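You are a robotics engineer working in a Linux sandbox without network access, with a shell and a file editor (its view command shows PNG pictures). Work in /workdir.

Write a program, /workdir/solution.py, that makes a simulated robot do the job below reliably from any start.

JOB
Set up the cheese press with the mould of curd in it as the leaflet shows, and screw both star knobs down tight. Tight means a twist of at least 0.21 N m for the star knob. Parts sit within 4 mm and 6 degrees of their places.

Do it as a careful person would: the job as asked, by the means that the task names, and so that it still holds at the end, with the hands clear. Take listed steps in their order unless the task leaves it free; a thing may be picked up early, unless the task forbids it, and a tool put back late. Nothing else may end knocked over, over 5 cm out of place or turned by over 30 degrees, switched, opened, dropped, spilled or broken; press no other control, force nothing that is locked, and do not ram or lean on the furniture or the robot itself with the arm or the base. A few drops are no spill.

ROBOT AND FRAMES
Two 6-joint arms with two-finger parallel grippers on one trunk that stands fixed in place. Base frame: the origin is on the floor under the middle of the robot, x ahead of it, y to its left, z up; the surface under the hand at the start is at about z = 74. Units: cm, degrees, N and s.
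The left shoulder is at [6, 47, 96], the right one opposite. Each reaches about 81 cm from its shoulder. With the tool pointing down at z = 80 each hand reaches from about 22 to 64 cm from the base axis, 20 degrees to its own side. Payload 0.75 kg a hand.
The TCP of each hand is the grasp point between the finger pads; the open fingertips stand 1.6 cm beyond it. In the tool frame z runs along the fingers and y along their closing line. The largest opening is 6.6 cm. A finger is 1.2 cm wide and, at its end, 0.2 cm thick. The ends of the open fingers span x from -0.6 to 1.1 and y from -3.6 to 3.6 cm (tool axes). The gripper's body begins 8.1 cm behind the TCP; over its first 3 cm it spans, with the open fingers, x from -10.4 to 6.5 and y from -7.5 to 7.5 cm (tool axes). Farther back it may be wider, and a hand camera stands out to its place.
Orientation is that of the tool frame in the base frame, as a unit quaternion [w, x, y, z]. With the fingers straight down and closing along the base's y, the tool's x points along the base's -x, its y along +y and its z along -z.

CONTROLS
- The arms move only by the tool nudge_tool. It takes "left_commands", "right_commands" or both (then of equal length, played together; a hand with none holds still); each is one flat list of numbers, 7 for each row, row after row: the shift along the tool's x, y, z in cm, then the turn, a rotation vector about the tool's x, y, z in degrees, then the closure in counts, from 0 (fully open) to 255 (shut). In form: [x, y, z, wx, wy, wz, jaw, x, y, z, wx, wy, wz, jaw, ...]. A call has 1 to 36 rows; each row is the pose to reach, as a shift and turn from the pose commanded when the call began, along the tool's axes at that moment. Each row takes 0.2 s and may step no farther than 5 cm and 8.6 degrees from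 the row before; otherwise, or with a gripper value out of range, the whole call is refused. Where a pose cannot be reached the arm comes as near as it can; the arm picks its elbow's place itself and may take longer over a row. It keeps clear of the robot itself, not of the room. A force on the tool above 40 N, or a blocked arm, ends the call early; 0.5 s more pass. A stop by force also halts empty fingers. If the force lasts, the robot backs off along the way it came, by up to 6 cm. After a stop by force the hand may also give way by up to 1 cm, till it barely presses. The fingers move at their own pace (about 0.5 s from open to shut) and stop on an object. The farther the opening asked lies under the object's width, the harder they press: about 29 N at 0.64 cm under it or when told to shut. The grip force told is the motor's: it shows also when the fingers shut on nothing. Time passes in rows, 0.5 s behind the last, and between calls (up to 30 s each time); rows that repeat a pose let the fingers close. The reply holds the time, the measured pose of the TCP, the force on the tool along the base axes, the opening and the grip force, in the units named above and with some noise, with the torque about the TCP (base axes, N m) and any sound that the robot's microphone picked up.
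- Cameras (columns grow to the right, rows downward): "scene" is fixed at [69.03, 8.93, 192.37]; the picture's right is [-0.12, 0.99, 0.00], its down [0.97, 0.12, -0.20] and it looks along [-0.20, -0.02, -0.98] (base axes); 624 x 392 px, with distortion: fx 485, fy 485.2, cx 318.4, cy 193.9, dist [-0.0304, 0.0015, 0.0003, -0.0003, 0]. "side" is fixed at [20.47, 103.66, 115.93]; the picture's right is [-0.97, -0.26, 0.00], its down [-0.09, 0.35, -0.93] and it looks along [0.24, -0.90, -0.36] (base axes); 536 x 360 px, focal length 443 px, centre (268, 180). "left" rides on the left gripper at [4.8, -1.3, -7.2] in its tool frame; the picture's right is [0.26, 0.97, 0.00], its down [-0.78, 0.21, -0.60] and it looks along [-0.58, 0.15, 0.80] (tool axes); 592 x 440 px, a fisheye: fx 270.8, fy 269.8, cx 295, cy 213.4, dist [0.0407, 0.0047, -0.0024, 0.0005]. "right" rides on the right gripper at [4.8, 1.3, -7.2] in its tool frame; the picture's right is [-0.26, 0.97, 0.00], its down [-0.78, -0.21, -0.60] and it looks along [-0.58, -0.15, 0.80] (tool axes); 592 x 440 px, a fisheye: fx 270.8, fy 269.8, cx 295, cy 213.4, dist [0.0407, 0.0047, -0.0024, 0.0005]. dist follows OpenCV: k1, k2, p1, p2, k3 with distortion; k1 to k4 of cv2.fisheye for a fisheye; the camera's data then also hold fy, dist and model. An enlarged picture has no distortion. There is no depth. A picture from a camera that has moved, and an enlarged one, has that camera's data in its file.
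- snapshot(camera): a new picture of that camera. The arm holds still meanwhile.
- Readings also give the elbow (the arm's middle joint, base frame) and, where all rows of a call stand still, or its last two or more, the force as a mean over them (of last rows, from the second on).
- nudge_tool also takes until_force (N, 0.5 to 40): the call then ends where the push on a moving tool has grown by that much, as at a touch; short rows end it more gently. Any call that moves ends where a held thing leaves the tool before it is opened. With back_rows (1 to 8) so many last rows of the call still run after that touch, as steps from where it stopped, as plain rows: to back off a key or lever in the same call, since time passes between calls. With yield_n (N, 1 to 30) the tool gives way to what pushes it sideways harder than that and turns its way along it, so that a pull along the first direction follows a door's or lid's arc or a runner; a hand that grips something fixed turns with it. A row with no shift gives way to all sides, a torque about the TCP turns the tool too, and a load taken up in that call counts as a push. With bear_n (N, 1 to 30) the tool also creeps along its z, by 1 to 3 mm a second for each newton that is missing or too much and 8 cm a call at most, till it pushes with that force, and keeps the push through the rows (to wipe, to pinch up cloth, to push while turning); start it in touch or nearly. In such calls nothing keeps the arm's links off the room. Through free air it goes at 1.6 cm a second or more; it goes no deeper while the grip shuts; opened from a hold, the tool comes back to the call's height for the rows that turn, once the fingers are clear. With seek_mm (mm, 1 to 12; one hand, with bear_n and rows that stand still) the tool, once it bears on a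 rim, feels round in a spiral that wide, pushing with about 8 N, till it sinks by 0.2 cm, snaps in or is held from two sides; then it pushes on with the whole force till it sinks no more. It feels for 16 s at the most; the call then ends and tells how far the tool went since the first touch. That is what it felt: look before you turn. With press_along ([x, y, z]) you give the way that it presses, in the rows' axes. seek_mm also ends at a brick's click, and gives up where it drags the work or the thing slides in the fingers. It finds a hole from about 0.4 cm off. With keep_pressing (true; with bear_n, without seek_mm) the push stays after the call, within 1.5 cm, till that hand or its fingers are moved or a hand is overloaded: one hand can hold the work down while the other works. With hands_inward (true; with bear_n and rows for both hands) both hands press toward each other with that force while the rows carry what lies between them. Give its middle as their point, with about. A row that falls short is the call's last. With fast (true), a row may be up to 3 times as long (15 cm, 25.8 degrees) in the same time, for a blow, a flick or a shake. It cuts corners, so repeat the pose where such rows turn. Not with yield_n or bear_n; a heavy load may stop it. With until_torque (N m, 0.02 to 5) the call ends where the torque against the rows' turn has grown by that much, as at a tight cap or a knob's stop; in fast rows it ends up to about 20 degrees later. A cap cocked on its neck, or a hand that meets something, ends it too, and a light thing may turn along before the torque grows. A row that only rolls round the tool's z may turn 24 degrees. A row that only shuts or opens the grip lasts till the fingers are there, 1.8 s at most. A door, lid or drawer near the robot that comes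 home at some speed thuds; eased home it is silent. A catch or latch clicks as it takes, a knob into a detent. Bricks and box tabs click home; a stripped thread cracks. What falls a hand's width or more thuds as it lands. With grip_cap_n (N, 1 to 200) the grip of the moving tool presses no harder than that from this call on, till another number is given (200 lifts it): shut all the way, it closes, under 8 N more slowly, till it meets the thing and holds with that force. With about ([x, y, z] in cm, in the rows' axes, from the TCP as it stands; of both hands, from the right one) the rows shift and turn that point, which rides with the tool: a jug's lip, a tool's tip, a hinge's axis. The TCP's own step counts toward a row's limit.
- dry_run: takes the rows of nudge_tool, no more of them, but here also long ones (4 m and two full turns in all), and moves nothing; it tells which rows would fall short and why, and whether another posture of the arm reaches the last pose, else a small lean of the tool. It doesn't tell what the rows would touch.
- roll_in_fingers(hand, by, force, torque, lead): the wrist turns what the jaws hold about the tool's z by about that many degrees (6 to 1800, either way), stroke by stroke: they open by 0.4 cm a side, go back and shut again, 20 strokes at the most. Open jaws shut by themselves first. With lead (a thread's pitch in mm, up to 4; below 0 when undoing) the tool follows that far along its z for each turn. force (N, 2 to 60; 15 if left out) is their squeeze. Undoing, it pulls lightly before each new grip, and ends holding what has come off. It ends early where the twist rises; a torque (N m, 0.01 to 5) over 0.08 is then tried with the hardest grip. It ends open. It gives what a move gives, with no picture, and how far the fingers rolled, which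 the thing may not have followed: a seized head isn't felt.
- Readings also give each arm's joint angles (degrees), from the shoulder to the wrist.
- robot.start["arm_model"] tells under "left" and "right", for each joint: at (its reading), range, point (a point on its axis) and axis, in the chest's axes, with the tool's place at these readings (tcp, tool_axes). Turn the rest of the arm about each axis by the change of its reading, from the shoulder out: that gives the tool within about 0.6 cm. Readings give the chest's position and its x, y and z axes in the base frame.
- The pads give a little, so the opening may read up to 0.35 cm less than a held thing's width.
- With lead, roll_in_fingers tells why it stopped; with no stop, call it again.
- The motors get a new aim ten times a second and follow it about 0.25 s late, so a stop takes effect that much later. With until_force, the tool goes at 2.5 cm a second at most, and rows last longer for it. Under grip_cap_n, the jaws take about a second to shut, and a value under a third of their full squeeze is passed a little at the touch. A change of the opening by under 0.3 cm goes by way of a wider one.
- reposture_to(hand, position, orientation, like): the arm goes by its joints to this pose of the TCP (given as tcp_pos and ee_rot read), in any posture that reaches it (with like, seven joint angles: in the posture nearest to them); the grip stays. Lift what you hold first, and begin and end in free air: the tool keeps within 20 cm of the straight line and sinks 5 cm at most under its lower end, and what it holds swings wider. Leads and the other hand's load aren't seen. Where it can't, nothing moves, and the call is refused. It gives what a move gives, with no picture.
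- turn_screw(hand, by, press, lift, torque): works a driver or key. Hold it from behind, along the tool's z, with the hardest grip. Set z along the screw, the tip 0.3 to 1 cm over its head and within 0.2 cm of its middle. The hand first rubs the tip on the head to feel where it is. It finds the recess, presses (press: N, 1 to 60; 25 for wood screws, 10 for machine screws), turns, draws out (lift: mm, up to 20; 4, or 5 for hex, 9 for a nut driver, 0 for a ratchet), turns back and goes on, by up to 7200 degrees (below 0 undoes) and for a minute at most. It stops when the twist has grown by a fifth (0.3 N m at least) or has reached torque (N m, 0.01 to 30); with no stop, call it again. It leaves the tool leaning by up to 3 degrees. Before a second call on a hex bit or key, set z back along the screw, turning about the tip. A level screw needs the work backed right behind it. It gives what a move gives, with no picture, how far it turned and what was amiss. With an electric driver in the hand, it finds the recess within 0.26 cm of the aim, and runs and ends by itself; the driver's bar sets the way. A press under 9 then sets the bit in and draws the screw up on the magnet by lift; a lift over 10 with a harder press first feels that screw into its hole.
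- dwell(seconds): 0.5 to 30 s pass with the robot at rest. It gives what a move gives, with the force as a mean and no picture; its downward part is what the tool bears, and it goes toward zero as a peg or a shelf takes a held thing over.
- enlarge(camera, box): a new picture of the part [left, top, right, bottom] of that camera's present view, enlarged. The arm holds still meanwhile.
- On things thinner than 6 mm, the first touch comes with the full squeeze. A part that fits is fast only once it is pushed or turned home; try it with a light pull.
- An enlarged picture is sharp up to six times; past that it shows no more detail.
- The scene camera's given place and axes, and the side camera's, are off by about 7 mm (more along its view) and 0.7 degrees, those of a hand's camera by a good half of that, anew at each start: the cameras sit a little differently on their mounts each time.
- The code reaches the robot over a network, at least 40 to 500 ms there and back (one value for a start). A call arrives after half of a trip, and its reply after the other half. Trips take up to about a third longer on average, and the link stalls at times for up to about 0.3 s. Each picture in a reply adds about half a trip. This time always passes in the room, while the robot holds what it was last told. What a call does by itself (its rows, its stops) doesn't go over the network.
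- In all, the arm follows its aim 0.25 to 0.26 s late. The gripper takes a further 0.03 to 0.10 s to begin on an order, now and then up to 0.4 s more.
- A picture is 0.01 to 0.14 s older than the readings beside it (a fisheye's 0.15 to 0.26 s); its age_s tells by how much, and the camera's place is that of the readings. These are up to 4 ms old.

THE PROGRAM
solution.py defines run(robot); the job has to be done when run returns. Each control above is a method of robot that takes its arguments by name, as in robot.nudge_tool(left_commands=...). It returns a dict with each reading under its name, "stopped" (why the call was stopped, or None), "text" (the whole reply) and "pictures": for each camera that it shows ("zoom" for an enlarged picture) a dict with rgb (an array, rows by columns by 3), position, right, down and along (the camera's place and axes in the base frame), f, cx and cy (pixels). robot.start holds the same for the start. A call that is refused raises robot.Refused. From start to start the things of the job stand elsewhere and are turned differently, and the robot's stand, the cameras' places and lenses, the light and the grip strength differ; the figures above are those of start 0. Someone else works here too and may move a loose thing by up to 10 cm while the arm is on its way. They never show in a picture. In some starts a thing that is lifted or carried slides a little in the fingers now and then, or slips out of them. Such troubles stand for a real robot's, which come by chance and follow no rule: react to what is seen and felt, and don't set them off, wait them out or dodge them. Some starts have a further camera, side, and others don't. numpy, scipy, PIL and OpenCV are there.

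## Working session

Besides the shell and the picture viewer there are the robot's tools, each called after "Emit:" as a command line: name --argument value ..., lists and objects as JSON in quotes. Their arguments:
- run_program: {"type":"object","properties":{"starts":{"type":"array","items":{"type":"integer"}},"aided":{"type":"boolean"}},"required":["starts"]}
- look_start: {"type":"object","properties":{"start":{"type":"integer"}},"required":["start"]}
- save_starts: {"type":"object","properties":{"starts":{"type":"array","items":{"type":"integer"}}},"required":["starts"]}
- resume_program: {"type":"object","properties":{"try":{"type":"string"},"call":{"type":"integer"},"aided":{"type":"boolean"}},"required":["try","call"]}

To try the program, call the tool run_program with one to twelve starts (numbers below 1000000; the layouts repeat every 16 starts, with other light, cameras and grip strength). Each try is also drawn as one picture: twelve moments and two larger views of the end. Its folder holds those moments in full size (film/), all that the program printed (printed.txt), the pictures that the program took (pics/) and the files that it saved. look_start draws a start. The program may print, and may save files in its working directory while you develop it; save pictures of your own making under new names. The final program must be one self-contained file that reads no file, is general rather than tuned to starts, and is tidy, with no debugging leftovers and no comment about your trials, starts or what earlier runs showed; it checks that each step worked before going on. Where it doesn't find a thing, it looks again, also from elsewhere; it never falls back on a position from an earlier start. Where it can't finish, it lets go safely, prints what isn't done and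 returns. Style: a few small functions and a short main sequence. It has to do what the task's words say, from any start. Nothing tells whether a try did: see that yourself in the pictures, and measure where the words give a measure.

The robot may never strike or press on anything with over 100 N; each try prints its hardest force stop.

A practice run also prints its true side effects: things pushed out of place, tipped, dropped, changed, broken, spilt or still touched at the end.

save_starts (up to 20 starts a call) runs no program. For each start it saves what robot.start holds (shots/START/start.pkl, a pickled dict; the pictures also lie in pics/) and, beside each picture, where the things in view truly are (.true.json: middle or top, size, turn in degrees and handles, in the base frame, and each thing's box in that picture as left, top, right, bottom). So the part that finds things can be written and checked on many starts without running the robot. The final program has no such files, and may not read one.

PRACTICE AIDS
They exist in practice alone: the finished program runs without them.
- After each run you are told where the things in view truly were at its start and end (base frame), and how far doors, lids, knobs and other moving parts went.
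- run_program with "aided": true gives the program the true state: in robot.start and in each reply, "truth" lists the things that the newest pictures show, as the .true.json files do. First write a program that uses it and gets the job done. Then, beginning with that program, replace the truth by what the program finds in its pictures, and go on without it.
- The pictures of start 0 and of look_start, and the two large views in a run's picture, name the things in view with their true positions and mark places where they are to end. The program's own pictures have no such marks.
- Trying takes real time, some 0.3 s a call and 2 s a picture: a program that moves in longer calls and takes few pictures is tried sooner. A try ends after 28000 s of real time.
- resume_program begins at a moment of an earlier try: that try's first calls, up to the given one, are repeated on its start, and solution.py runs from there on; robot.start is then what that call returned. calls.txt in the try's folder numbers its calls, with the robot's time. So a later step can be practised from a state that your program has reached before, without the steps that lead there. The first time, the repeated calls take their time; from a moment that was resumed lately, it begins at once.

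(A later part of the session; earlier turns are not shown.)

```bash
cd /workdir && cat src/l_main.py src/h_room.py; cat dev/build.py; cat dev/x_probe.py; cat dev/rec.py
```

```text
# ---------------------------------------------------------------- the job

# The leaflet's steps: the part, its places along the base, the height of its foot, and how far above that it meets its guides.
RODS = (-ROD_SPAN, ROD_SPAN)
STEPS = [("whey pan", [0], 3.1, 1.3), ("draining grid", [0], 3.5, 2.1), ("mould", [0], 4.3, 3.5),
         ("follower", [0], 9.3, 2.1), ("pressing block", [0], 10.1, 3.3), ("cross bar", [0], 15.75, 7.1),
         ("spring", RODS, 17.75, 4.75), ("washer", RODS, 20.95, 1.55), ("star knob", RODS, 22.05, 0.45)]


def persist(room, step, *arguments):
    """Repeats a step until it has worked; after any trouble it first empties the hands and looks around anew."""
    trouble = None
    for _ in range(14):
        try:
            if trouble and room.base:
                empty_hands(room)
                room.survey()
            trouble = None
            if step(room, *arguments):
                return
        except (Trouble, room.robot.Refused) as error:
            note("TROUBLE", error)
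            print(f"Setback: {error}.")
            trouble = error
    raise trouble or Trouble("a part did not come to sit in its place")


def assemble(room, name, seat, later):
    """Makes the next move toward filling a seat; tells whether a part sits there now."""
    if any(inspect(room, thing, seat) for thing in room.loose() if thing.entry):
        return True
    plan = plan_move(room, name, seat, later)
    if sight(room, plan):
        pick(room, plan)
        put(room, plan.arm, plan.seat.turned(plan.swing))
    return plan.thing.seated


def unfinished(room):
    parts = Counter({name: len(places) for name, places, _, _ in STEPS}) - Counter(t.name for t in room.things if t.seated)
    return [f"the {name} is not in place" for name in parts.elements()] + ["the star knobs are not screwed tight"]


def run(robot):
    room = Room(robot)
    try:
        persist(room, Room.explore)
        note("STEP", "ready", room)
        for name, places, height, entry in STEPS:
            seats = [Seat(shift(x, 0, height), entry, room.base) for x in places]
            for seat in seats:
                persist(room, assemble, name, seat, seats[-1])
                note("STEP", name, room)
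        persist(room, tighten)
        print("The press is set up and both star knobs are tight.")
    except (Trouble, robot.Refused) as trouble:
        print(f"Stopped, as {trouble}. Not done: {'; '.join(unfinished(room))}.")
    with suppress(Trouble, robot.Refused):
        empty_hands(room)
    for arm in room.arms:
        with suppress(Trouble, robot.Refused):
            room.park(arm)
# ---------------------------------------------------------------- the room

WANTED = ["leaflet", "peg board", "draining grid", "follower", "whey pan", "cross bar", "mould", "pressing block",
          "star knob", "star knob", "washer", "washer", "spring", "spring"]
LOOKOUTS = [(36, 40, 108, 30, -10), (40, 15, 108, -80, 0), (62, 25, 106, -15, 25)]


def refit(thing, views, others, narrow, wide, frame=None, possible=lambda place: True):
    """Fits a thing near its pose, or farther off if it fits clearly better there; also tells whether it is near."""
    fit = lambda spin, spread: Fit([(thing.shape, thing.pose @ turn("z", spin))], spread,
                                   thing.middle if frame is None else frame, views, others)
    near, far = fit(0, narrow), [fit(spin, wide) for spin in ((0, -20, 20) if thing.kind.period == 60 else (0,))]
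    best = max([near] + [one for one in far if one.match > near.match + 0.08 and possible(one.pose)], key=lambda one: one.match)
    return best, best is near


class Room:
    """The arms, the things around them, and the looks that keep their poses known."""

    def __init__(self, robot):
        self.robot, self.things, self.stand = robot, [], Thing(KINDS["stand"], shift(z=TABLE))
        self.arms = [Arm(robot, side) for side in ("left", "right")]
        self.scene = View(robot.start["pictures"]["scene"])
        self.base = self.map = None
        for arm in self.arms:
            self.fit_mount(arm)

    def explore(self):
        """Draws the arms aside, maps the table, finds the things on it and learns the errors of the arms."""
        for arm in self.arms:
            arm.anchor()
            arm.dip(min(-1, arm.pose[2, 3] - 107))
            self.park(arm)
        views = self.tiles()
        self.level_scene(self.find_base(views), views)
        self.map = TableMap(views)
        self.search(views)
        self.stand.pose = Calibration.stand(np.mean([arm.calibration.errors for arm in self.arms], 0)) @ shift(z=TABLE)
        return True

    def named(self, name):
        return [thing for thing in self.things if thing.name == name]

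    def loose(self):
        return [thing for thing in self.things if len(thing.kind.holds) and not thing.seated]

    def missing(self):
        return list((Counter(WANTED) - Counter(thing.name for thing in self.things)).elements())

    def obstacles(self, arm=None):
        held = arm and arm.load and arm.load.thing
        return [thing for thing in self.things if thing is not held] + [self.stand]

    def zoom(self, camera, view, points):
        return View(self.robot.enlarge(camera=camera, box=view.frame(points))["pictures"]["zoom"], like=view)

    def tiles(self):
        """Enlarged pictures of the scene camera that cover the work top."""
        xs, ys = np.linspace(18, 84, 3), np.linspace(-64, 66, 4)
        return [self.zoom("scene", self.scene, np.array([[x, y, TABLE] for x in xs[i:i + 2] for y in ys[j:j + 2]]))
                for i in range(2) for j in range(3)]

    def find_base(self, views):
        """The base as the scene camera's views show it, or else as a hand camera does."""
        base = likeliest([Survey(views)], KINDS["base"], [], LIKELY)
        for arm in self.arms:
            if not base:
                self.map = TableMap(views)
                base = likeliest(self.look_around(arm), KINDS["base"], [], LIKELY)
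                arm.calibration = Calibration(arm.linkage)
        if not base:
            raise Trouble("the base of the press was not found")
        return base

    def level_scene(self, base, views):
        """Corrects the scene camera's pose so that the base stands upright on the table."""
        close = self.zoom("scene", self.scene, carry(base.pose, BASE.points))
        fit = Fit([(BASE, base.pose)], [0.3, 0.3, 1, 0.8, 0.8, 0.5], base.pose, [close] + views)
        base.pose = shift(*fit.pose[:2, 3], TABLE) @ turn("z", heading(fit.pose))
        for view in views + [self.scene]:
            view.pose = base.pose @ inv(fit.pose) @ view.pose
        self.base, self.things = base, [base]

    def follow_press(self, arm):
        """Looks past an arm with the scene camera whether the press has been moved, and where to; tells whether it has."""
        base, (elbow, hand) = self.base, arm.calibration.frames(arm.joints)
        others = self.hiding(arm, [base]) + [(palm_shape(round(arm.width, 1), arm.side), hand, 1), (FOREARM_SHAPE, elbow, 1)]
        spreads = base.spread(0.03, 0.1), base.spread(0.6, 2)
        fit, unmoved = refit(base, [self.zoom("scene", self.scene, carry(base.pose, BASE.points))], others, *spreads)
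        if fit.match < 0.45:
            views = self.tiles()
            found = likeliest([Survey(views)], base.kind, [], LIKELY)
            other = found and refit(found, views, others, *spreads)[0]
            if other and other.match > fit.match + 0.15:
                fit, unmoved = other, False
        change = fit.pose @ inv(base.pose)
        note("PRESS", fit.match, fit.count, unmoved, between(base.pose, fit.pose))
        if unmoved or fit.match < 0.45 or norm(between(base.pose, fit.pose) * [1, 1, 0, 0, 0, 0.2]) < 0.25:
            return False
        for thing in self.things:
            thing.pose = change @ thing.pose if thing.seated or thing.entry else thing.pose
        return True

    def recognise(self, surveys, least):
        for name in self.missing():
            self.things += filter(None, [likeliest(surveys, KINDS[name], self.things, least)])

    def search(self, views):
        """Finds the missing things in views of the scene camera, and with the hand cameras where these leave doubt."""
        surveys = [Survey(views)]
        self.recognise(surveys, SURE)
        for arm in self.arms:
            if self.missing() or not len(arm.calibration.joints):
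                surveys += self.look_around(arm)
        self.recognise(surveys, LIKELY)

    def survey(self):
        """Finds anew all things that are not in the press."""
        for arm in self.arms:
            self.park(arm)
        self.follow_press(self.arms[0])
        self.things = [thing for thing in self.things if thing.seated or thing.entry]
        self.search(self.tiles())

    def look_around(self, arm):
        """Surveys the table from a few postures high over it, which also teach the errors of the arm."""
        k, surveys = np.sign(arm.linkage.shoulder[1]), []
        for x, y, z, yaw, lean in LOOKOUTS:
            self.travel(arm, tool((x, k * y, z), k * yaw, lean))
            surveys.append(Survey([self.look(arm)]))
        self.park(arm)
        return surveys

    def fit_mount(self, arm):
        """Finds from its picture of the fingers where a hand camera truly sits."""
        view = View(self.robot.start["pictures"][arm.side])
        fit = Fit([(finger_shape(arm.width), arm.reading)], [0.3, 0.3, 0.3, 0, 0, 0], arm.reading, [view])
        arm.mount = inv(fit.pose) @ view.pose

    def travel(self, arm, goal):
        for other in self.arms:
            if other is not arm:
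                self.park(other)
        self.go(arm, arm.calibration.inverse(goal))

    def go(self, arm, joints):
        if abs(joints - arm.joints).max() > 3:
            path = route(arm, joints, round(arm.width + 0.1, 1), self.obstacles(arm), arm.load)
            if not arm.follow(path, 0.7 if arm.load else 0.9):
                raise Trouble("the arm was stopped on its way")

    def park(self, arm):
        k = np.sign(arm.linkage.shoulder[1])
        self.go(arm, arm.linkage.inverse(tool((30, k * 70, 108), k * 44)))

    def hiding(self, arm, things):
        """What, near a hand, may hide these things from a camera."""
        if arm.load and arm.load.thing not in things:
            arm.load.thing.pose = arm.pose @ arm.load.grip
        gap = lambda thing: min(norm(thing.pose[:2, 3] - T[:2, 3]) for T in (arm.pose, things[0].pose)) - thing.kind.radius
        others = screens([thing for thing in self.things if thing not in things and gap(thing) < 25], 0.1)
        return others + [(finger_shape(round(arm.width, 1)), arm.pose, 0.1)]

    def look(self, arm, at_press=False):
        """Takes a picture with the hand camera and learns from it where the hand truly is."""
        arm.rest()
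        view = View(self.robot.snapshot(camera=arm.side)["pictures"][arm.side])
        view.pose = arm.pose @ arm.mount
        known = len(arm.calibration.joints) > 2
        covariance = self.map.locate(view, rough=False) if known else None
        if covariance is None:
            covariance = self.map.locate(view, rough=True)
        if at_press:
            covariance = self.fit_press(arm, view, np.diag([0.3] * 3 + [0.6] * 3) ** 2 if covariance is None else covariance)
        if covariance is not None:
            noise = np.sqrt(np.diag(covariance).reshape(2, 3).mean(1)).repeat(3) + ([0.01] * 3 + [0.03] * 3)
            arm.calibration.add(arm.joints, view.pose @ inv(arm.mount), noise)
        view.pose = arm.pose @ arm.mount
        return view

    def fit_press(self, arm, view, covariance):
        """Refines the pose of a view by what it shows of the base; gives its new covariance."""
        spread = 2 * covariance + np.diag([0.05] * 3 + [0.03] * 3) ** 2
        fit = Fit([(BASE, self.base.pose)], spread, pose(view.pose[:3, 3]), [view], self.hiding(arm, [self.base]))
        view.pose = inv(fit.change) @ view.pose
        return fit.covariance

    def close_up(self, arm, view, thing):
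        """An enlarged part of the view if the thing is small, else the view."""
        points = carry(thing.pose, thing.shape.points)
        if thing.kind.radius > 3 or not view.shows(view.project(points)).all():
            return view
        return self.zoom(arm.side, view, np.r_[points + 0.4, points - 0.4])

    def measure(self, arm, view, thing, *spreads, **options):
        """Corrects the pose of a thing by a view of the hand camera; tells whether it was nearly right."""
        fit, near = refit(thing, [self.close_up(arm, view, thing)], self.hiding(arm, [thing]), *spreads, **options)
        if fit.match < 0.42:
            raise Trouble(f"the {thing.name} is not seen where it should be")
        thing.pose = fit.pose
        return near

    def watch(self, arm, at_press):
        """Checks that the load is still held, and measures how it lies in the fingers."""
        load, view = arm.load, self.look(arm, at_press)
        if not arm.holding:
            raise Trouble(f"the {load.thing.name} is not in the fingers")
        load.thing.pose, pads = arm.pose @ load.taken, upright(arm.pose @ shift(PAD_X, 0, TIP / 2) @ DOWN)
        pinched = lambda place: clearance(finger_shape(round(arm.width, 1)), arm.pose[None], load.thing.shape, place, 1) < 0.15
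        spreads = [0.12, 0.08, 0.2, 1, 2, 1], [0.4, 0.1, 0.5, 2, 7, 2]
        firm = self.measure(arm, view, load.thing, *spreads, frame=pads, possible=pinched)
        load.grip = inv(arm.pose) @ load.thing.pose
        load.taken = load.taken if firm else load.grip


import glob,sys,re
src=''.join(open(f).read() for f in sorted(glob.glob('/workdir/src/*.py')))
open('/workdir/dev/lib.py','w').write(src+'\ndef note(*a): pass\n')
if sys.argv[1:]==['-']:
    src=re.sub(r'(?m)^ *note\(.*\n','',src); assert 'note(' not in src
    open('/workdir/solution.py','w').write(src.rstrip('\n')+'\n')
elif len(sys.argv)>1:
    open('/workdir/solution.py','w').write(src.rstrip('\n')+'\n\n\n'+''.join(open('/workdir/dev/'+a).read() for a in sys.argv[1:]))
def true_knob(room,arm,knob):
    r=room.robot.snapshot(camera=arm.side)
    K=[t for t in r['truth'] if t['name']=='star knob' and norm(np.subtract(t['centre'][:2],knob.pose[:2,3]))<5]
    return (K[0]['yaw'],K[0]['centre'],K[0]['tilt']) if K else (np.nan,0,0)
def stack(room,tag):
    r=room.robot.snapshot(camera='scene')
    note('STACK',tag,' '.join('%s%s/%s/%s'%(t['name'].split()[-1][:4],t['centre'],t['yaw'],t['tilt']) for t in r['truth'] if abs(t['centre'][1])<30 and t['centre'][0]<65))
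def probe(room,knob,way,strokes,step=10,span=60):
    plan=stance(room,knob); arm,middle=plan.arm,heading(plan.seat.pose)
    aim=lambda spin: pose(knob.pose[:3,3])@turn('z',middle+spin)@plan.grip
    spin=lambda: wrap(heading(arm.pose@inv(plan.grip))-middle)
    flats=lambda: way*(32-(32+way*(middle-heading(knob.pose)))%60)
    swing=lambda to,*more,**o: arm.follow(arm.calibration.inverse(aim(np.linspace(spin(),to,31))),*more,**o)
    arm.open_to(opening(plan.thick)); room.travel(arm,shift(z=3)@aim(flats())); knob_heading(room,arm,knob)
    reach_around(arm,aim(flats())); moved=[]
    for n in range(strokes):
        if n: swing(flats()); arm.settle(aim(flats()),inv(plan.grip),level=0.2,height=0.35)
        y0=true_knob(room,arm,knob)[0]; s0=spin(); arm.open_to(0)
        for to in np.r_[s0,s0-way*np.arange(step,max(way*s0+32,25)+1,step)]:
            if to!=s0: swing(to,0.6,False)
            t=true_knob(room,arm,knob)
            note('P lean',180-slant(plan.grip),'hand',s0-spin(),'knob',wrap(y0-t[0]),'twist',arm.twist,'w',arm.width,t[1:],arm.reply[arm.side+'_contact_force'])
        arm.open_to(opening(plan.thick)); t=true_knob(room,arm,knob); d=wrap(y0-t[0])
        note('END',n,'hand',s0-spin(),'knob',d,t); moved.append(d)
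        knob.pose=shift(z=-PITCH*d/360)@knob.pose@turn('z',-d)
        if len(moved)>1 and max(map(abs,moved[-2:]))<8: break
    lift(arm,3); return moved
def start_room(robot):
    folder,call=('031_start70',469) if robot.start['time']<1200 else ('031_start61',434)
    room=restore(robot,folder,call)
    for arm in room.arms: arm.read(robot.start); arm.jaw=255*(1-arm.width/OPEN); arm.anchor()
    for k in room.named('star knob'): k.pose[2,3]=TOUCHING+.03
    return room
def main(robot):
    room=start_room(robot); near,far=room.named('star knob'); stack(room,'start')
    note('NEAR',screw(room,near)); stack(room,'near pass')
    note('FAR',probe(room,far,1,10)); stack(room,'far probe')
    note('FAR UNDO',probe(room,far,-1,2)); stack(room,'far undo')
    note('FAR AGAIN',probe(room,far,1,6)); stack(room,'far again')
    note('NEAR',probe(room,near,1,14,20)); stack(room,'near probe')
    note('FAR LAST',probe(room,far,1,8)); stack(room,'far last')
import pickle, time, traceback
np.set_printoptions(precision=2,suppress=True,linewidth=200)
LOG=[]; OUT=open('log.txt','w'); CALLS=[0]
def note(*a):
    if a[0]=='STEP': return checkpoint(a[2],a[1])
    print('%3d'%CALLS[0],*[round(float(x),2) if isinstance(x,(float,np.floating)) else x for x in a],file=OUT,flush=True)
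class Rec:
    def __init__(s,robot): s.r=robot; s.start=robot.start; s.Refused=robot.Refused; s.keep('start',{},robot.start)
    def keep(s,n,k,r):
        d={a:b for a,b in r.items() if a not in('pictures','arm_model')}
        d['pictures']={c:{a:b for a,b in p.items() if a!='rgb'} for c,p in r.get('pictures',{}).items()}
        LOG.append((n,k,d))
    def __getattr__(s,n):
        def f(**k):
            t=time.time(); r=getattr(s.r,n)(**k); CALLS[0]+=1; r['wall']=time.time()-t; s.keep(n,k,r)
            if r.get('stopped'): note('STOPPED',n,r['stopped'])
            for l in r.get('text','').splitlines():
                if 'sound' in l or 'short' in l or 'heard' in l: note('TEXT',l[:200])
            return r
        return f
def spy(owner,name,after):
    f=owner[name] if isinstance(owner,dict) else getattr(owner,name)
    def g(*a,**k):
        r=f(*a,**k); after(r,*a,**k); return r
    owner.__setitem__(name,g) if isinstance(owner,dict) else setattr(owner,name,g)
SHAPES={id(k.shape):n for n,k in KINDS.items()}; FITS=[]
def _fit(r,s,bodies,spread,frame,views,others=()):
    n=SHAPES.get(id(bodies[0][0]),'fingers')
    if len(views)<6 or n=='base':
        note('  fit',n,'match',s.match,'n',s.count,'moved',between(frame,s.change@frame),'sd',np.sqrt(np.diag(s.covariance)))
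        FITS.append((CALLS[0],n,bodies[0][1],s.pose,[v.pose for v in views]))
spy(Fit,'__init__',_fit)
_add=Calibration.add
def add(s,j,T,noise):
    m=between(s.forward(j),T); _add(s,j,T,noise); note('  calib miss',m,'left',between(s.forward(j),T),'noise',noise[[0,3]])
Calibration.add=add
spy(TableMap,'locate',lambda r,s,v,rough: r is None and note('  locate failed',rough))
spy(Arm,'settle',lambda r,s,goal,point=np.eye(4),*a,**k: note('  settled',s.miss(goal,point)))
spy(Arm,'move',lambda r,s,goal,*a,**k: note('  moved',s.miss(goal,s.load.grip if s.load else np.eye(4)),'F',s.reply[s.side+'_contact_force']))
spy(Arm,'open_to',lambda r,s,w: note('  jaw',w,'->',s.width))
spy(Survey,'find',lambda r,s,k,*a: r[0]<1.75 and note('  find',k.name,r[0],r[1] and r[1].pose[:3,3]))
spy(Room,'search',lambda r,s,*a: note('survey',' '.join('%s(%.1f,%.1f,%.1f,%.0f)'%(t.name.split()[-1][:4],*t.pose[:3,3],heading(t.pose)) for t in s.things)))
spy(globals(),'plan_move',lambda p,*a: note('PLAN',p.thing.name,p.thing.pose[:3,3],p.arm.side,'lean',180-slant(p.grip),'cost',p.cost,'grip',p.grip[:3,3],'to',p.seat.pose[:3,3]))
spy(globals(),'lower',lambda r,arm,seat: note('LOWER',r,(arm.pose@arm.load.grip-seat.pose)[:3,3],'elbow',arm.joints[2],'F',arm.reply[arm.side+'_contact_force'][2]))
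spy(globals(),'put',lambda r,room,arm,seat,*a: (note('PUT',sum(t.seated for t in room.things)),tell(seat)))
class Pk(pickle.Pickler):
    def persistent_id(s,o):
        if isinstance(o,Rec): return ('robot',0)
        if isinstance(o,TableMap): return ('map',0)
        if isinstance(o,Kind): return ('kind',o.name)
        if isinstance(o,Shape): return ('shape',SHAPES[id(o)])
        if isinstance(o,type) and globals().get(o.__name__) is o and o.__module__==Room.__module__: return ('class',o.__name__)
def checkpoint(room,tag='',**more):
    room.scene.rgb=None
    for a in room.arms: a.reply={k:v for k,v in a.reply.items() if k!='pictures'}
    Pk(open('state%d.pkl'%CALLS[0],'wb')).dump((room,more)); note('CHECKPOINT',CALLS[0],tag)
    if not hasattr(room.map,'saved'): room.map.saved=1; np.save('map.npy',np.float16(room.map.grain))
def restore(robot,folder,call):
    m=TableMap.__new__(TableMap); m.grain=np.float32(np.load(f'/workdir/runs/{folder}/map.npy'))
    class U(pickle.Unpickler):
        def persistent_load(s,p): return robot if p[0]=='robot' else m if p[0]=='map' else KINDS[p[1]] if p[0]=='kind' else KINDS[p[1]].shape if p[0]=='shape' else globals()[p[1]]
    CALLS[0]=call; return U(open(f'/workdir/runs/{folder}/state{call}.pkl','rb')).load()[0]
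main=run
def run(robot):
    robot=Rec(robot)
    try: main(robot)
    except Exception: note(traceback.format_exc()); print(traceback.format_exc()[-300:])
    finally: pickle.dump((LOG,FITS),open('log.pkl','wb')); note('cpu',time.process_time(),'sim',max(r.get('time',0) for _,_,r in LOG))
def truths(): return next((r['truth'] for _,_,r in LOG[::-1] if 'truth' in r),[])
def tell(seat):
    T=[t for t in truths() if norm(np.subtract(t['centre'],seat.pose[:3,3])*[1,1,.3])<3.5]
    if T: note('TRUTH',[(t['name'].split()[-1],t['centre'],t['yaw'],t['tilt']) for t in T])
```

```bash
cd /workdir && cp data/solution_026.py solution.py && ls runs | tail -20 && grep -E "^ *[0-9]+ (P lean|END|STACK|NEAR|FAR|STROKE|FIRM|PROBE|STOPPED|TEXT)" runs/032*/log.txt | cut -c1-210 | head -150
```

```text
026_start58
026_start60
026_start62
026_start63
028_start55
029_start55
030_start55
031_start59
031_start61
031_start64
031_start65
031_start66
031_start67
031_start68
031_start70
031_start71
031_start73
031_start74
031_start79
032_start70
472 STACK start base[41.7, -7.6, 85.2]/-18.0/0 pan[41.6, -7.5, 78.3]/163.0/0 grid[41.7, -7.6, 79.6]/163.0/0 moul[41.8, -7.5, 81.9]/-29.0/0 foll[41.8, -7.5, 85.3]/-52.0/0 bloc[41.8, -7.4, 86.9]/-97.0/0 bar[41.8,
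481 STROKE right 0.0 62 119.72 21.54 3.14 0.02 64.0 [0.03 0.07 0.05]
485 STROKE right 0.0 62 119.6 21.5 3.15 0.03 64.2 [-0.01  0.16  0.03]
489 STOPPED nudge_tool stopped in row 18 (right hand): the torque grew by the amount asked; the commanded pose is now the measured one
491 PROBE -12.02 -10.33 0.05 3.15 [0.0, -0.7, 0.2]
492 PROBE -14.42 -12.83 0.02 3.15 [-0.4, -2.4, 0.7]
493 PROBE -16.83 -15.33 0.08 3.15 [1.6, 2.7, 4.6]
494 PROBE -19.43 -17.83 0.07 3.15 [-0.5, -1.9, -0.1]
495 PROBE -22.03 -20.32 0.09 3.15 [-1.1, -3.5, -0.3]
496 PROBE -24.24 -22.82 0.1 3.15 [-0.5, -3.3, 0.4]
497 PROBE -27.14 -25.32 0.03 3.15 [-1.2, -3.1, 0.2]
498 PROBE -29.45 -27.82 0.03 3.15 [-2.8, -3.6, -2.2]
499 PROBE -31.83 -30.32 0.01 3.15 [-0.1, -1.6, 1.2]
500 PROBE -34.44 -32.82 0.05 3.15 [-2.3, -2.4, -1.7]
501 PROBE -36.94 -35.32 0.06 3.15 [-3.9, -6.7, -4.0]
502 PROBE -39.54 -37.82 0.06 3.15 [-3.9, -6.3, -3.9]
503 PROBE -41.65 -40.32 0.07 3.15 [0.6, 0.3, 4.5]
504 PROBE -44.65 -42.82 0.05 3.15 [-3.7, -6.3, -3.2]
505 PROBE -46.95 -45.32 0.07 3.15 [-3.1, -5.2, -0.4]
506 PROBE -49.55 -47.82 0.08 3.15 [-6.2, -9.3, -6.7]
506 STROKE right 0.0 62 107.98 21.46 3.15 0.08 62.7 [0.07 0.09 0.01]
508 FIRM False False 347.3 -12.7
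508 NEAR False
509 STACK near pass base[41.7, -7.6, 85.2]/-18.0/0 pan[41.6, -7.5, 78.3]/163.0/0 grid[41.7, -7.6, 79.6]/163.0/0 moul[41.8, -7.5, 81.9]/-29.0/0 foll[41.8, -7.5, 85.3]/-52.0/0 bloc[41.8, -7.4, 86.9]/-97.0/0 bar[4
519 P lean 25.0 hand -0.44 knob -1.0 twist -0.01 w 3.13 ([51.2, -10.6, 96.6], 0) [-1.9, -0.5, 10.3]
521 P lean 25.0 hand 9.76 knob 10.0 twist 0.04 w 3.13 ([51.2, -10.6, 96.6], 0) [-6.9, -6.5, 0.4]
523 P lean 25.0 hand 19.88 knob 20.0 twist 0.05 w 3.13 ([51.2, -10.6, 96.6], 0) [-7.4, -7.7, -1.3]
525 P lean 25.0 hand 29.76 knob 30.0 twist 0.07 w 3.13 ([51.2, -10.6, 96.6], 0) [-8.5, -8.3, -1.4]
527 P lean 25.0 hand 39.64 knob 39.0 twist 0.06 w 3.13 ([51.2, -10.6, 96.6], 0) [-6.3, -5.1, -2.2]
529 END 0 hand 39.58 knob 39.0 (34.0, [51.2, -10.6, 96.6], 0)
533 P lean 25.0 hand -0.06 knob 0.0 twist -0.1 w 3.13 ([51.2, -10.6, 96.6], 0) [7.1, 7.8, 0.4]
535 P lean 25.0 hand 10.16 knob 10.0 twist 0.08 w 3.13 ([51.2, -10.6, 96.6], 0) [-7.1, -7.8, 0.3]
537 P lean 25.0 hand 20.16 knob 20.0 twist 0.16 w 3.13 ([51.2, -10.6, 96.6], 0) [-6.6, -8.4, -0.7]
539 END 1 hand 20.26 knob 20.0 (14.0, [51.2, -10.6, 96.6], 0)
543 P lean 25.0 hand -0.42 knob 0.0 twist -0.02 w 3.14 ([51.2, -10.6, 96.6], 0) [-5.1, -4.2, 0.5]
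545 P lean 25.0 hand 9.39 knob 10.0 twist 0.17 w 3.14 ([51.2, -10.6, 96.6], 0) [6.5, 4.4, -5.6]
547 P lean 25.0 hand 19.6 knob 20.0 twist 0.3 w 3.14 ([51.2, -10.6, 96.6], 0) [-6.2, -6.3, -0.7]
549 P lean 25.0 hand 29.12 knob 30.0 twist 0.48 w 3.14 ([51.2, -10.6, 96.6], 0) [-4.1, -5.6, 0.6]
551 P lean 25.0 hand 38.41 knob 38.0 twist 0.64 w 3.14 ([51.2, -10.6, 96.6], 0) [-4.4, -5.2, 0.0]
553 END 2 hand 38.53 knob 38.0 (-24.0, [51.2, -10.6, 96.6], 0)
557 P lean 25.0 hand 0.1 knob 0.0 twist 0.06 w 3.14 ([51.2, -10.6, 96.6], 0) [2.2, 2.4, 0.5]
559 P lean 25.0 hand 8.57 knob 1.0 twist 0.49 w 3.13 ([51.2, -10.6, 96.6], 0) [-8.0, -8.0, 0.2]
561 P lean 25.0 hand 18.38 knob 2.0 twist 0.59 w 3.08 ([51.2, -10.6, 96.6], 0) [-6.3, -7.2, -0.9]
563 END 3 hand 18.47 knob 2.0 (-26.0, [51.2, -10.6, 96.6], 0)
567 P lean 25.0 hand 0.0 knob 0.0 twist 0.06 w 3.16 ([51.2, -10.6, 96.6], 0) [3.0, 3.4, -0.2]
569 P lean 25.0 hand 8.8 knob 0.0 twist 0.48 w 3.12 ([51.2, -10.6, 96.6], 0) [-7.1, -7.6, 0.0]
571 P lean 25.0 hand 18.09 knob 1.0 twist 0.6 w 3.09 ([51.2, -10.6, 96.6], 0) [-6.6, -7.7, 0.0]
573 END 4 hand 18.09 knob 1.0 (-27.0, [51.2, -10.6, 96.6], 0)
574 FAR [39.0, 20.0, 38.0, 2.0, 1.0]
575 STACK far probe base[41.7, -7.6, 85.2]/-18.0/0 pan[41.6, -7.5, 78.3]/163.0/0 grid[41.7, -7.6, 79.6]/163.0/0 moul[41.8, -7.5, 81.9]/-29.0/0 foll[41.8, -7.4, 85.3]/-52.0/0 bloc[41.8, -7.4, 86.9]/-97.0/0 bar[4
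587 P lean 25.0 hand 0.16 knob 0.0 twist 0.15 w 3.16 ([51.2, -10.6, 96.6], 0) [3.7, 3.0, 0.0]
589 P lean 25.0 hand -9.18 knob -8.0 twist -0.46 w 3.16 ([51.2, -10.6, 96.6], 0) [4.7, 5.5, 2.6]
591 P lean 25.0 hand -19.5 knob -19.0 twist -0.27 w 3.16 ([51.2, -10.6, 96.6], 0) [7.7, 7.5, 0.1]
593 P lean 25.0 hand -29.26 knob -28.0 twist -0.14 w 3.16 ([51.2, -10.6, 96.6], 0) [4.9, 2.3, 0.6]
595 P lean 25.0 hand -39.21 knob -38.0 twist -0.11 w 3.16 ([51.2, -10.6, 96.6], 0) [-2.6, -1.6, 2.0]
597 P lean 25.0 hand -49.46 knob -48.0 twist -0.04 w 3.16 ([51.2, -10.6, 96.6], 0) [-5.6, -4.2, -0.3]
599 P lean 25.0 hand -59.57 knob -58.0 twist -0.1 w 3.16 ([51.2, -10.6, 96.6], 0) [-7.2, -5.1, -0.2]
601 END 0 hand -60.13 knob -58.0 (31.0, [51.2, -10.6, 96.6], 0)
605 P lean 25.0 hand 0.29 knob -1.0 twist -0.05 w 3.16 ([51.2, -10.6, 96.6], 0) [-4.1, -3.9, 1.8]
607 P lean 25.0 hand -9.94 knob -11.0 twist -0.08 w 3.16 ([51.2, -10.6, 96.6], 0) [6.4, 6.7, 2.5]
609 P lean 25.0 hand -19.99 knob -21.0 twist -0.13 w 3.16 ([51.2, -10.6, 96.6], 0) [7.0, 6.4, 2.3]
611 P lean 25.0 hand -29.79 knob -31.0 twist -0.03 w 3.16 ([51.2, -10.6, 96.6], 0) [8.7, 7.0, 1.5]
613 P lean 25.0 hand -39.9 knob -41.0 twist -0.03 w 3.16 ([51.2, -10.6, 96.6], 0) [7.6, 5.5, -0.8]
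615 P lean 25.0 hand -49.67 knob -51.0 twist -0.04 w 3.16 ([51.2, -10.6, 96.6], 0) [-7.1, -4.5, -2.8]
617 P lean 25.0 hand -59.74 knob -61.0 twist -0.09 w 3.16 ([51.2, -10.6, 96.6], 0) [-6.3, -4.8, -2.5]
619 END 1 hand -60.2 knob -61.0 (92.0, [51.2, -10.6, 96.6], 0)
620 FAR UNDO [-58.0, -61.0]
621 STACK far undo base[41.7, -7.6, 85.2]/-18.0/0 pan[41.6, -7.5, 78.3]/163.0/0 grid[41.7, -7.6, 79.6]/163.0/0 moul[41.8, -7.5, 81.9]/-29.0/0 foll[41.8, -7.5, 85.3]/-52.0/0 bloc[41.8, -7.4, 86.9]/-97.0/0 bar[41
633 P lean 25.0 hand 0.22 knob 0.0 twist 0.03 w 3.15 ([51.2, -10.6, 96.6], 0) [0.4, -0.4, -1.0]
635 P lean 25.0 hand 9.87 knob 10.0 twist 0.11 w 3.15 ([51.2, -10.6, 96.6], 0) [-8.7, -8.6, 0.2]
637 P lean 25.0 hand 20.02 knob 20.0 twist 0.08 w 3.15 ([51.2, -10.6, 96.6], 0) [-9.4, -8.4, -0.1]
639 END 0 hand 20.02 knob 20.0 (72.0, [51.2, -10.6, 96.6], 0)
643 P lean 25.0 hand -0.34 knob 0.0 twist -0.04 w 3.15 ([51.2, -10.6, 96.6], 0) [1.7, 1.4, -2.1]
645 P lean 25.0 hand 10.07 knob 10.0 twist -0.03 w 3.15 ([51.2, -10.6, 96.6], 0) [-5.1, -4.3, -0.6]
647 P lean 25.0 hand 19.94 knob 20.0 twist 0.07 w 3.15 ([51.2, -10.6, 96.6], 0) [-5.6, -5.2, 1.2]
649 P lean 25.0 hand 29.5 knob 29.0 twist 0.07 w 3.15 ([51.2, -10.6, 96.6], 0) [-2.4, -2.9, 1.0]
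651 P lean 25.0 hand 39.39 knob 39.0 twist 0.08 w 3.15 ([51.2, -10.6, 96.6], 0) [-4.9, -4.9, -0.5]
653 END 1 hand 39.45 knob 39.0 (33.0, [51.2, -10.6, 96.6], 0)
657 P lean 25.0 hand 0.25 knob -1.0 twist 0.03 w 3.15 ([51.2, -10.6, 96.6], 0) [-6.1, -7.3, 2.8]
659 P lean 25.0 hand 9.83 knob 8.0 twist 0.09 w 3.15 ([51.2, -10.6, 96.6], 0) [-5.0, -7.3, -2.4]
661 P lean 25.0 hand 19.76 knob 18.0 twist 0.14 w 3.15 ([51.2, -10.6, 96.6], 0) [-6.7, -8.3, -2.9]
663 END 2 hand 19.85 knob 18.0 (15.0, [51.2, -10.6, 96.6], 0)
667 P lean 25.0 hand -0.11 knob 0.0 twist -0.05 w 3.16 ([51.2, -10.6, 96.6], 0) [-3.5, -2.4, -0.9]
669 P lean 25.0 hand 10.04 knob 10.0 twist 0.13 w 3.16 ([51.2, -10.6, 96.6], 0) [8.7, 5.6, -0.8]
671 P lean 25.0 hand 19.93 knob 20.0 twist 0.29 w 3.16 ([51.2, -10.6, 96.6], 0) [-6.4, -7.9, 0.5]
673 P lean 25.0 hand 29.33 knob 29.0 twist 0.4 w 3.16 ([51.2, -10.6, 96.6], 0) [-3.0, -4.1, 0.5]
675 P lean 25.0 hand 38.5 knob 36.0 twist 0.56 w 3.16 ([51.2, -10.6, 96.6], 0) [-7.4, -7.7, 0.9]
677 END 3 hand 38.62 knob 36.0 (-21.0, [51.2, -10.6, 96.6], 0)
681 P lean 25.0 hand -0.07 knob 0.0 twist 0.02 w 3.14 ([51.2, -10.6, 96.6], 0) [7.4, 6.3, 0.6]
683 P lean 25.0 hand 8.72 knob 2.0 twist 0.49 w 3.16 ([51.2, -10.6, 96.6], 0) [-6.1, -7.8, 1.0]
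685 P lean 25.0 hand 18.03 knob 3.0 twist 0.53 w 3.08 ([51.2, -10.6, 96.6], 0) [-5.1, -6.9, -0.1]
687 END 4 hand 18.13 knob 3.0 (-24.0, [51.2, -10.6, 96.6], 0)
691 P lean 25.0 hand -0.13 knob 0.0 twist -0.06 w 3.13 ([51.2, -10.6, 96.6], 0) [5.2, 5.1, -0.8]
693 P lean 25.0 hand 8.7 knob 1.0 twist 0.5 w 3.09 ([51.2, -10.6, 96.6], 0) [-6.8, -7.4, 0.6]
695 P lean 25.0 hand 18.24 knob 2.0 twist 0.56 w 3.08 ([51.2, -10.6, 96.6], 0) [-6.0, -5.9, -0.1]
697 END 5 hand 18.34 knob 2.0 (-26.0, [51.2, -10.6, 96.6], 0)
698 FAR AGAIN [20.0, 39.0, 18.0, 36.0, 3.0, 2.0]
699 STACK far again base[41.7, -7.6, 85.2]/-18.0/0 pan[41.6, -7.5, 78.3]/163.0/0 grid[41.7, -7.6, 79.6]/163.0/0 moul[41.8, -7.5, 81.9]/-29.0/0 foll[41.8, -7.4, 85.3]/-52.0/0 bloc[41.9, -7.4, 86.9]/-97.0/0 bar[4
709 P lean 0.0 hand -0.3 knob 0.0 twist -0.04 w 3.18 ([32.2, -4.5, 96.5], 0) [0.7, 4.4, -0.7]
711 P lean 0.0 hand 19.51 knob 20.0 twist 0.11 w 3.18 ([32.2, -4.5, 96.5], 0) [0.3, 1.8, -3.0]
713 P lean 0.0 hand 40.13 knob 40.0 twist 0.07 w 3.18 ([32.2, -4.5, 96.5], 0) [3.5, 7.2, -0.8]
715 END 0 hand 40.13 knob 40.0 (-179.0, [32.2, -4.5, 96.5], 0)
719 P lean 0.0 hand -0.1 knob 0.0 twist 0.03 w 3.17 ([32.2, -4.5, 96.5], 0) [-2.8, -4.8, -0.1]
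721 P lean 0.0 hand 19.5 knob 20.0 twist 0.09 w 3.17 ([32.2, -4.5, 96.5], 0) [6.6, 10.4, 1.9]
723 P lean 0.0 hand 39.9 knob 40.0 twist 0.09 w 3.17 ([32.2, -4.5, 96.5], 0) [4.4, 3.5, -0.7]
725 P lean 0.0 hand 59.93 knob 60.0 twist 0.08 w 3.17 ([32.2, -4.5, 96.5], 0) [4.7, 5.2, -0.3]
727 END 1 hand 59.93 knob 60.0 (121.0, [32.2, -4.5, 96.5], 0)
731 P lean 0.0 hand -0.01 knob 0.0 twist 0.05 w 3.14 ([32.2, -4.5, 96.5], 0) [-4.2, -9.9, 0.3]
733 P lean 0.0 hand 19.9 knob 20.0 twist 0.04 w 3.14 ([32.2, -4.5, 96.4], 0) [5.7, 10.7, 1.7]
735 P lean 0.0 hand 39.81 knob 40.0 twist 0.1 w 3.14 ([32.2, -4.5, 96.4], 0) [5.4, 8.5, 1.8]
737 P lean 0.0 hand 59.64 knob 59.0 twist 0.09 w 3.14 ([32.2, -4.5, 96.4], 0) [2.1, 5.0, -3.2]
739 END 2 hand 59.94 knob 60.0 (61.0, [32.2, -4.5, 96.4], 0)
743 P lean 0.0 hand -0.1 knob -1.0 twist -0.03 w 3.15 ([32.2, -4.5, 96.4], 0) [-0.8, -2.9, 4.2]
745 P lean 0.0 hand 20.0 knob 19.0 twist 0.09 w 3.15 ([32.2, -4.5, 96.4], 0) [6.0, 10.8, 2.8]
747 P lean 0.0 hand 38.6 knob 31.0 twist 0.5 w 3.11 ([32.2, -4.5, 96.4], 0) [4.0, 4.4, -3.9]
749 P lean 0.0 hand 57.33 knob 31.0 twist 0.66 w 3.13 ([32.2, -4.5, 96.4], 0) [5.9, 8.7, 1.7]
750 TEXT right hand out of reach, approached as far as the arm can: row 1 (row 1: the arm can't take that pose from this posture; short by 0.0 cm and 3.0 degrees)
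751 END 3 hand 57.33 knob 31.0 (30.0, [32.2, -4.5, 96.4], 0)
761 P lean 0.0 hand 0.0 knob 0.0 twist 0.0 w 3.14 ([32.2, -4.5, 96.4], 0) [3.7, 6.1, 0.1]
763 P lean 0.0 hand 15.01 knob 0.0 twist 0.56 w 3.07 ([32.2, -4.5, 96.4], 0) [4.8, 5.2, -0.5]
765 END 4 hand 15.01 knob 0.0 (30.0, [32.2, -4.5, 96.4], 0)
777 P lean 0.0 hand 0.0 knob 0.0 twist 0.04 w 3.14 ([32.2, -4.5, 96.4], 0) [5.5, 8.2, 1.1]
779 P lean 0.0 hand 14.91 knob 0.0 twist 0.59 w 3.1 ([32.2, -4.5, 96.4], 0) [3.2, 4.9, -7.4]
781 END 5 hand 17.22 knob 0.0 (30.0, [32.2, -4.5, 96.4], 0)
782 NEAR [40.0, 60.0, 60.0, 31.0, 0.0, 0.0]
783 STACK near probe base[41.7, -7.6, 85.2]/-18.0/0 pan[41.6, -7.5, 78.3]/163.0/0 grid[41.7, -7.6, 79.6]/163.0/0 moul[41.8, -7.6, 81.9]/-29.0/0 foll[41.8, -7.5, 85.3]/-52.0/0 bloc[41.9, -7.5, 86.9]/-97.0/0 bar[
810 P lean 25.0 hand -0.1 knob 0.0 twist 0.09 w 3.16 ([51.2, -10.6, 96.6], 0) [2.1, 1.1, -1.1]
812 P lean 25.0 hand 7.62 knob 0.0 twist 0.24 w 3.15 ([51.2, -10.6, 96.6], 0) [-11.3, -15.0, 0.2]
814 P lean 25.0 hand 16.75 knob 1.0 twist 0.6 w 3.08 ([51.2, -10.6, 96.6], 0) [-10.3, -15.8, 0.8]
816 END 0 hand 16.91 knob 1.0 (-27.0, [51.2, -10.6, 96.6], 0)
830 P lean 25.0 hand -0.15 knob 0.0 twist -0.12 w 3.15 ([51.2, -10.6, 96.6], 0) [8.5, 8.6, 0.9]
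832 P lean 25.0 hand 7.04 knob 0.0 twist 0.44 w 3.14 ([51.2, -10.6, 96.6], 0) [-13.2, -15.8, -0.4]
834 P lean 25.0 hand 16.66 knob 1.0 twist 0.58 w 3.08 ([51.2, -10.6, 96.6], 0) [-10.2, -16.6, -0.2]
836 END 1 hand 16.76 knob 1.0 (-28.0, [51.2, -10.6, 96.6], 0)
837 FAR LAST [1.0, 1.0]
838 STACK far last base[41.7, -7.6, 85.2]/-18.0/0 pan[41.6, -7.5, 78.3]/163.0/0 grid[41.7, -7.6, 79.6]/163.0/0 moul[41.8, -7.6, 81.9]/-29.0/0 foll[41.8, -7.5, 85.3]/-52.0/0 bloc[41.9, -7.4, 86.9]/-97.0/0 bar[41
```

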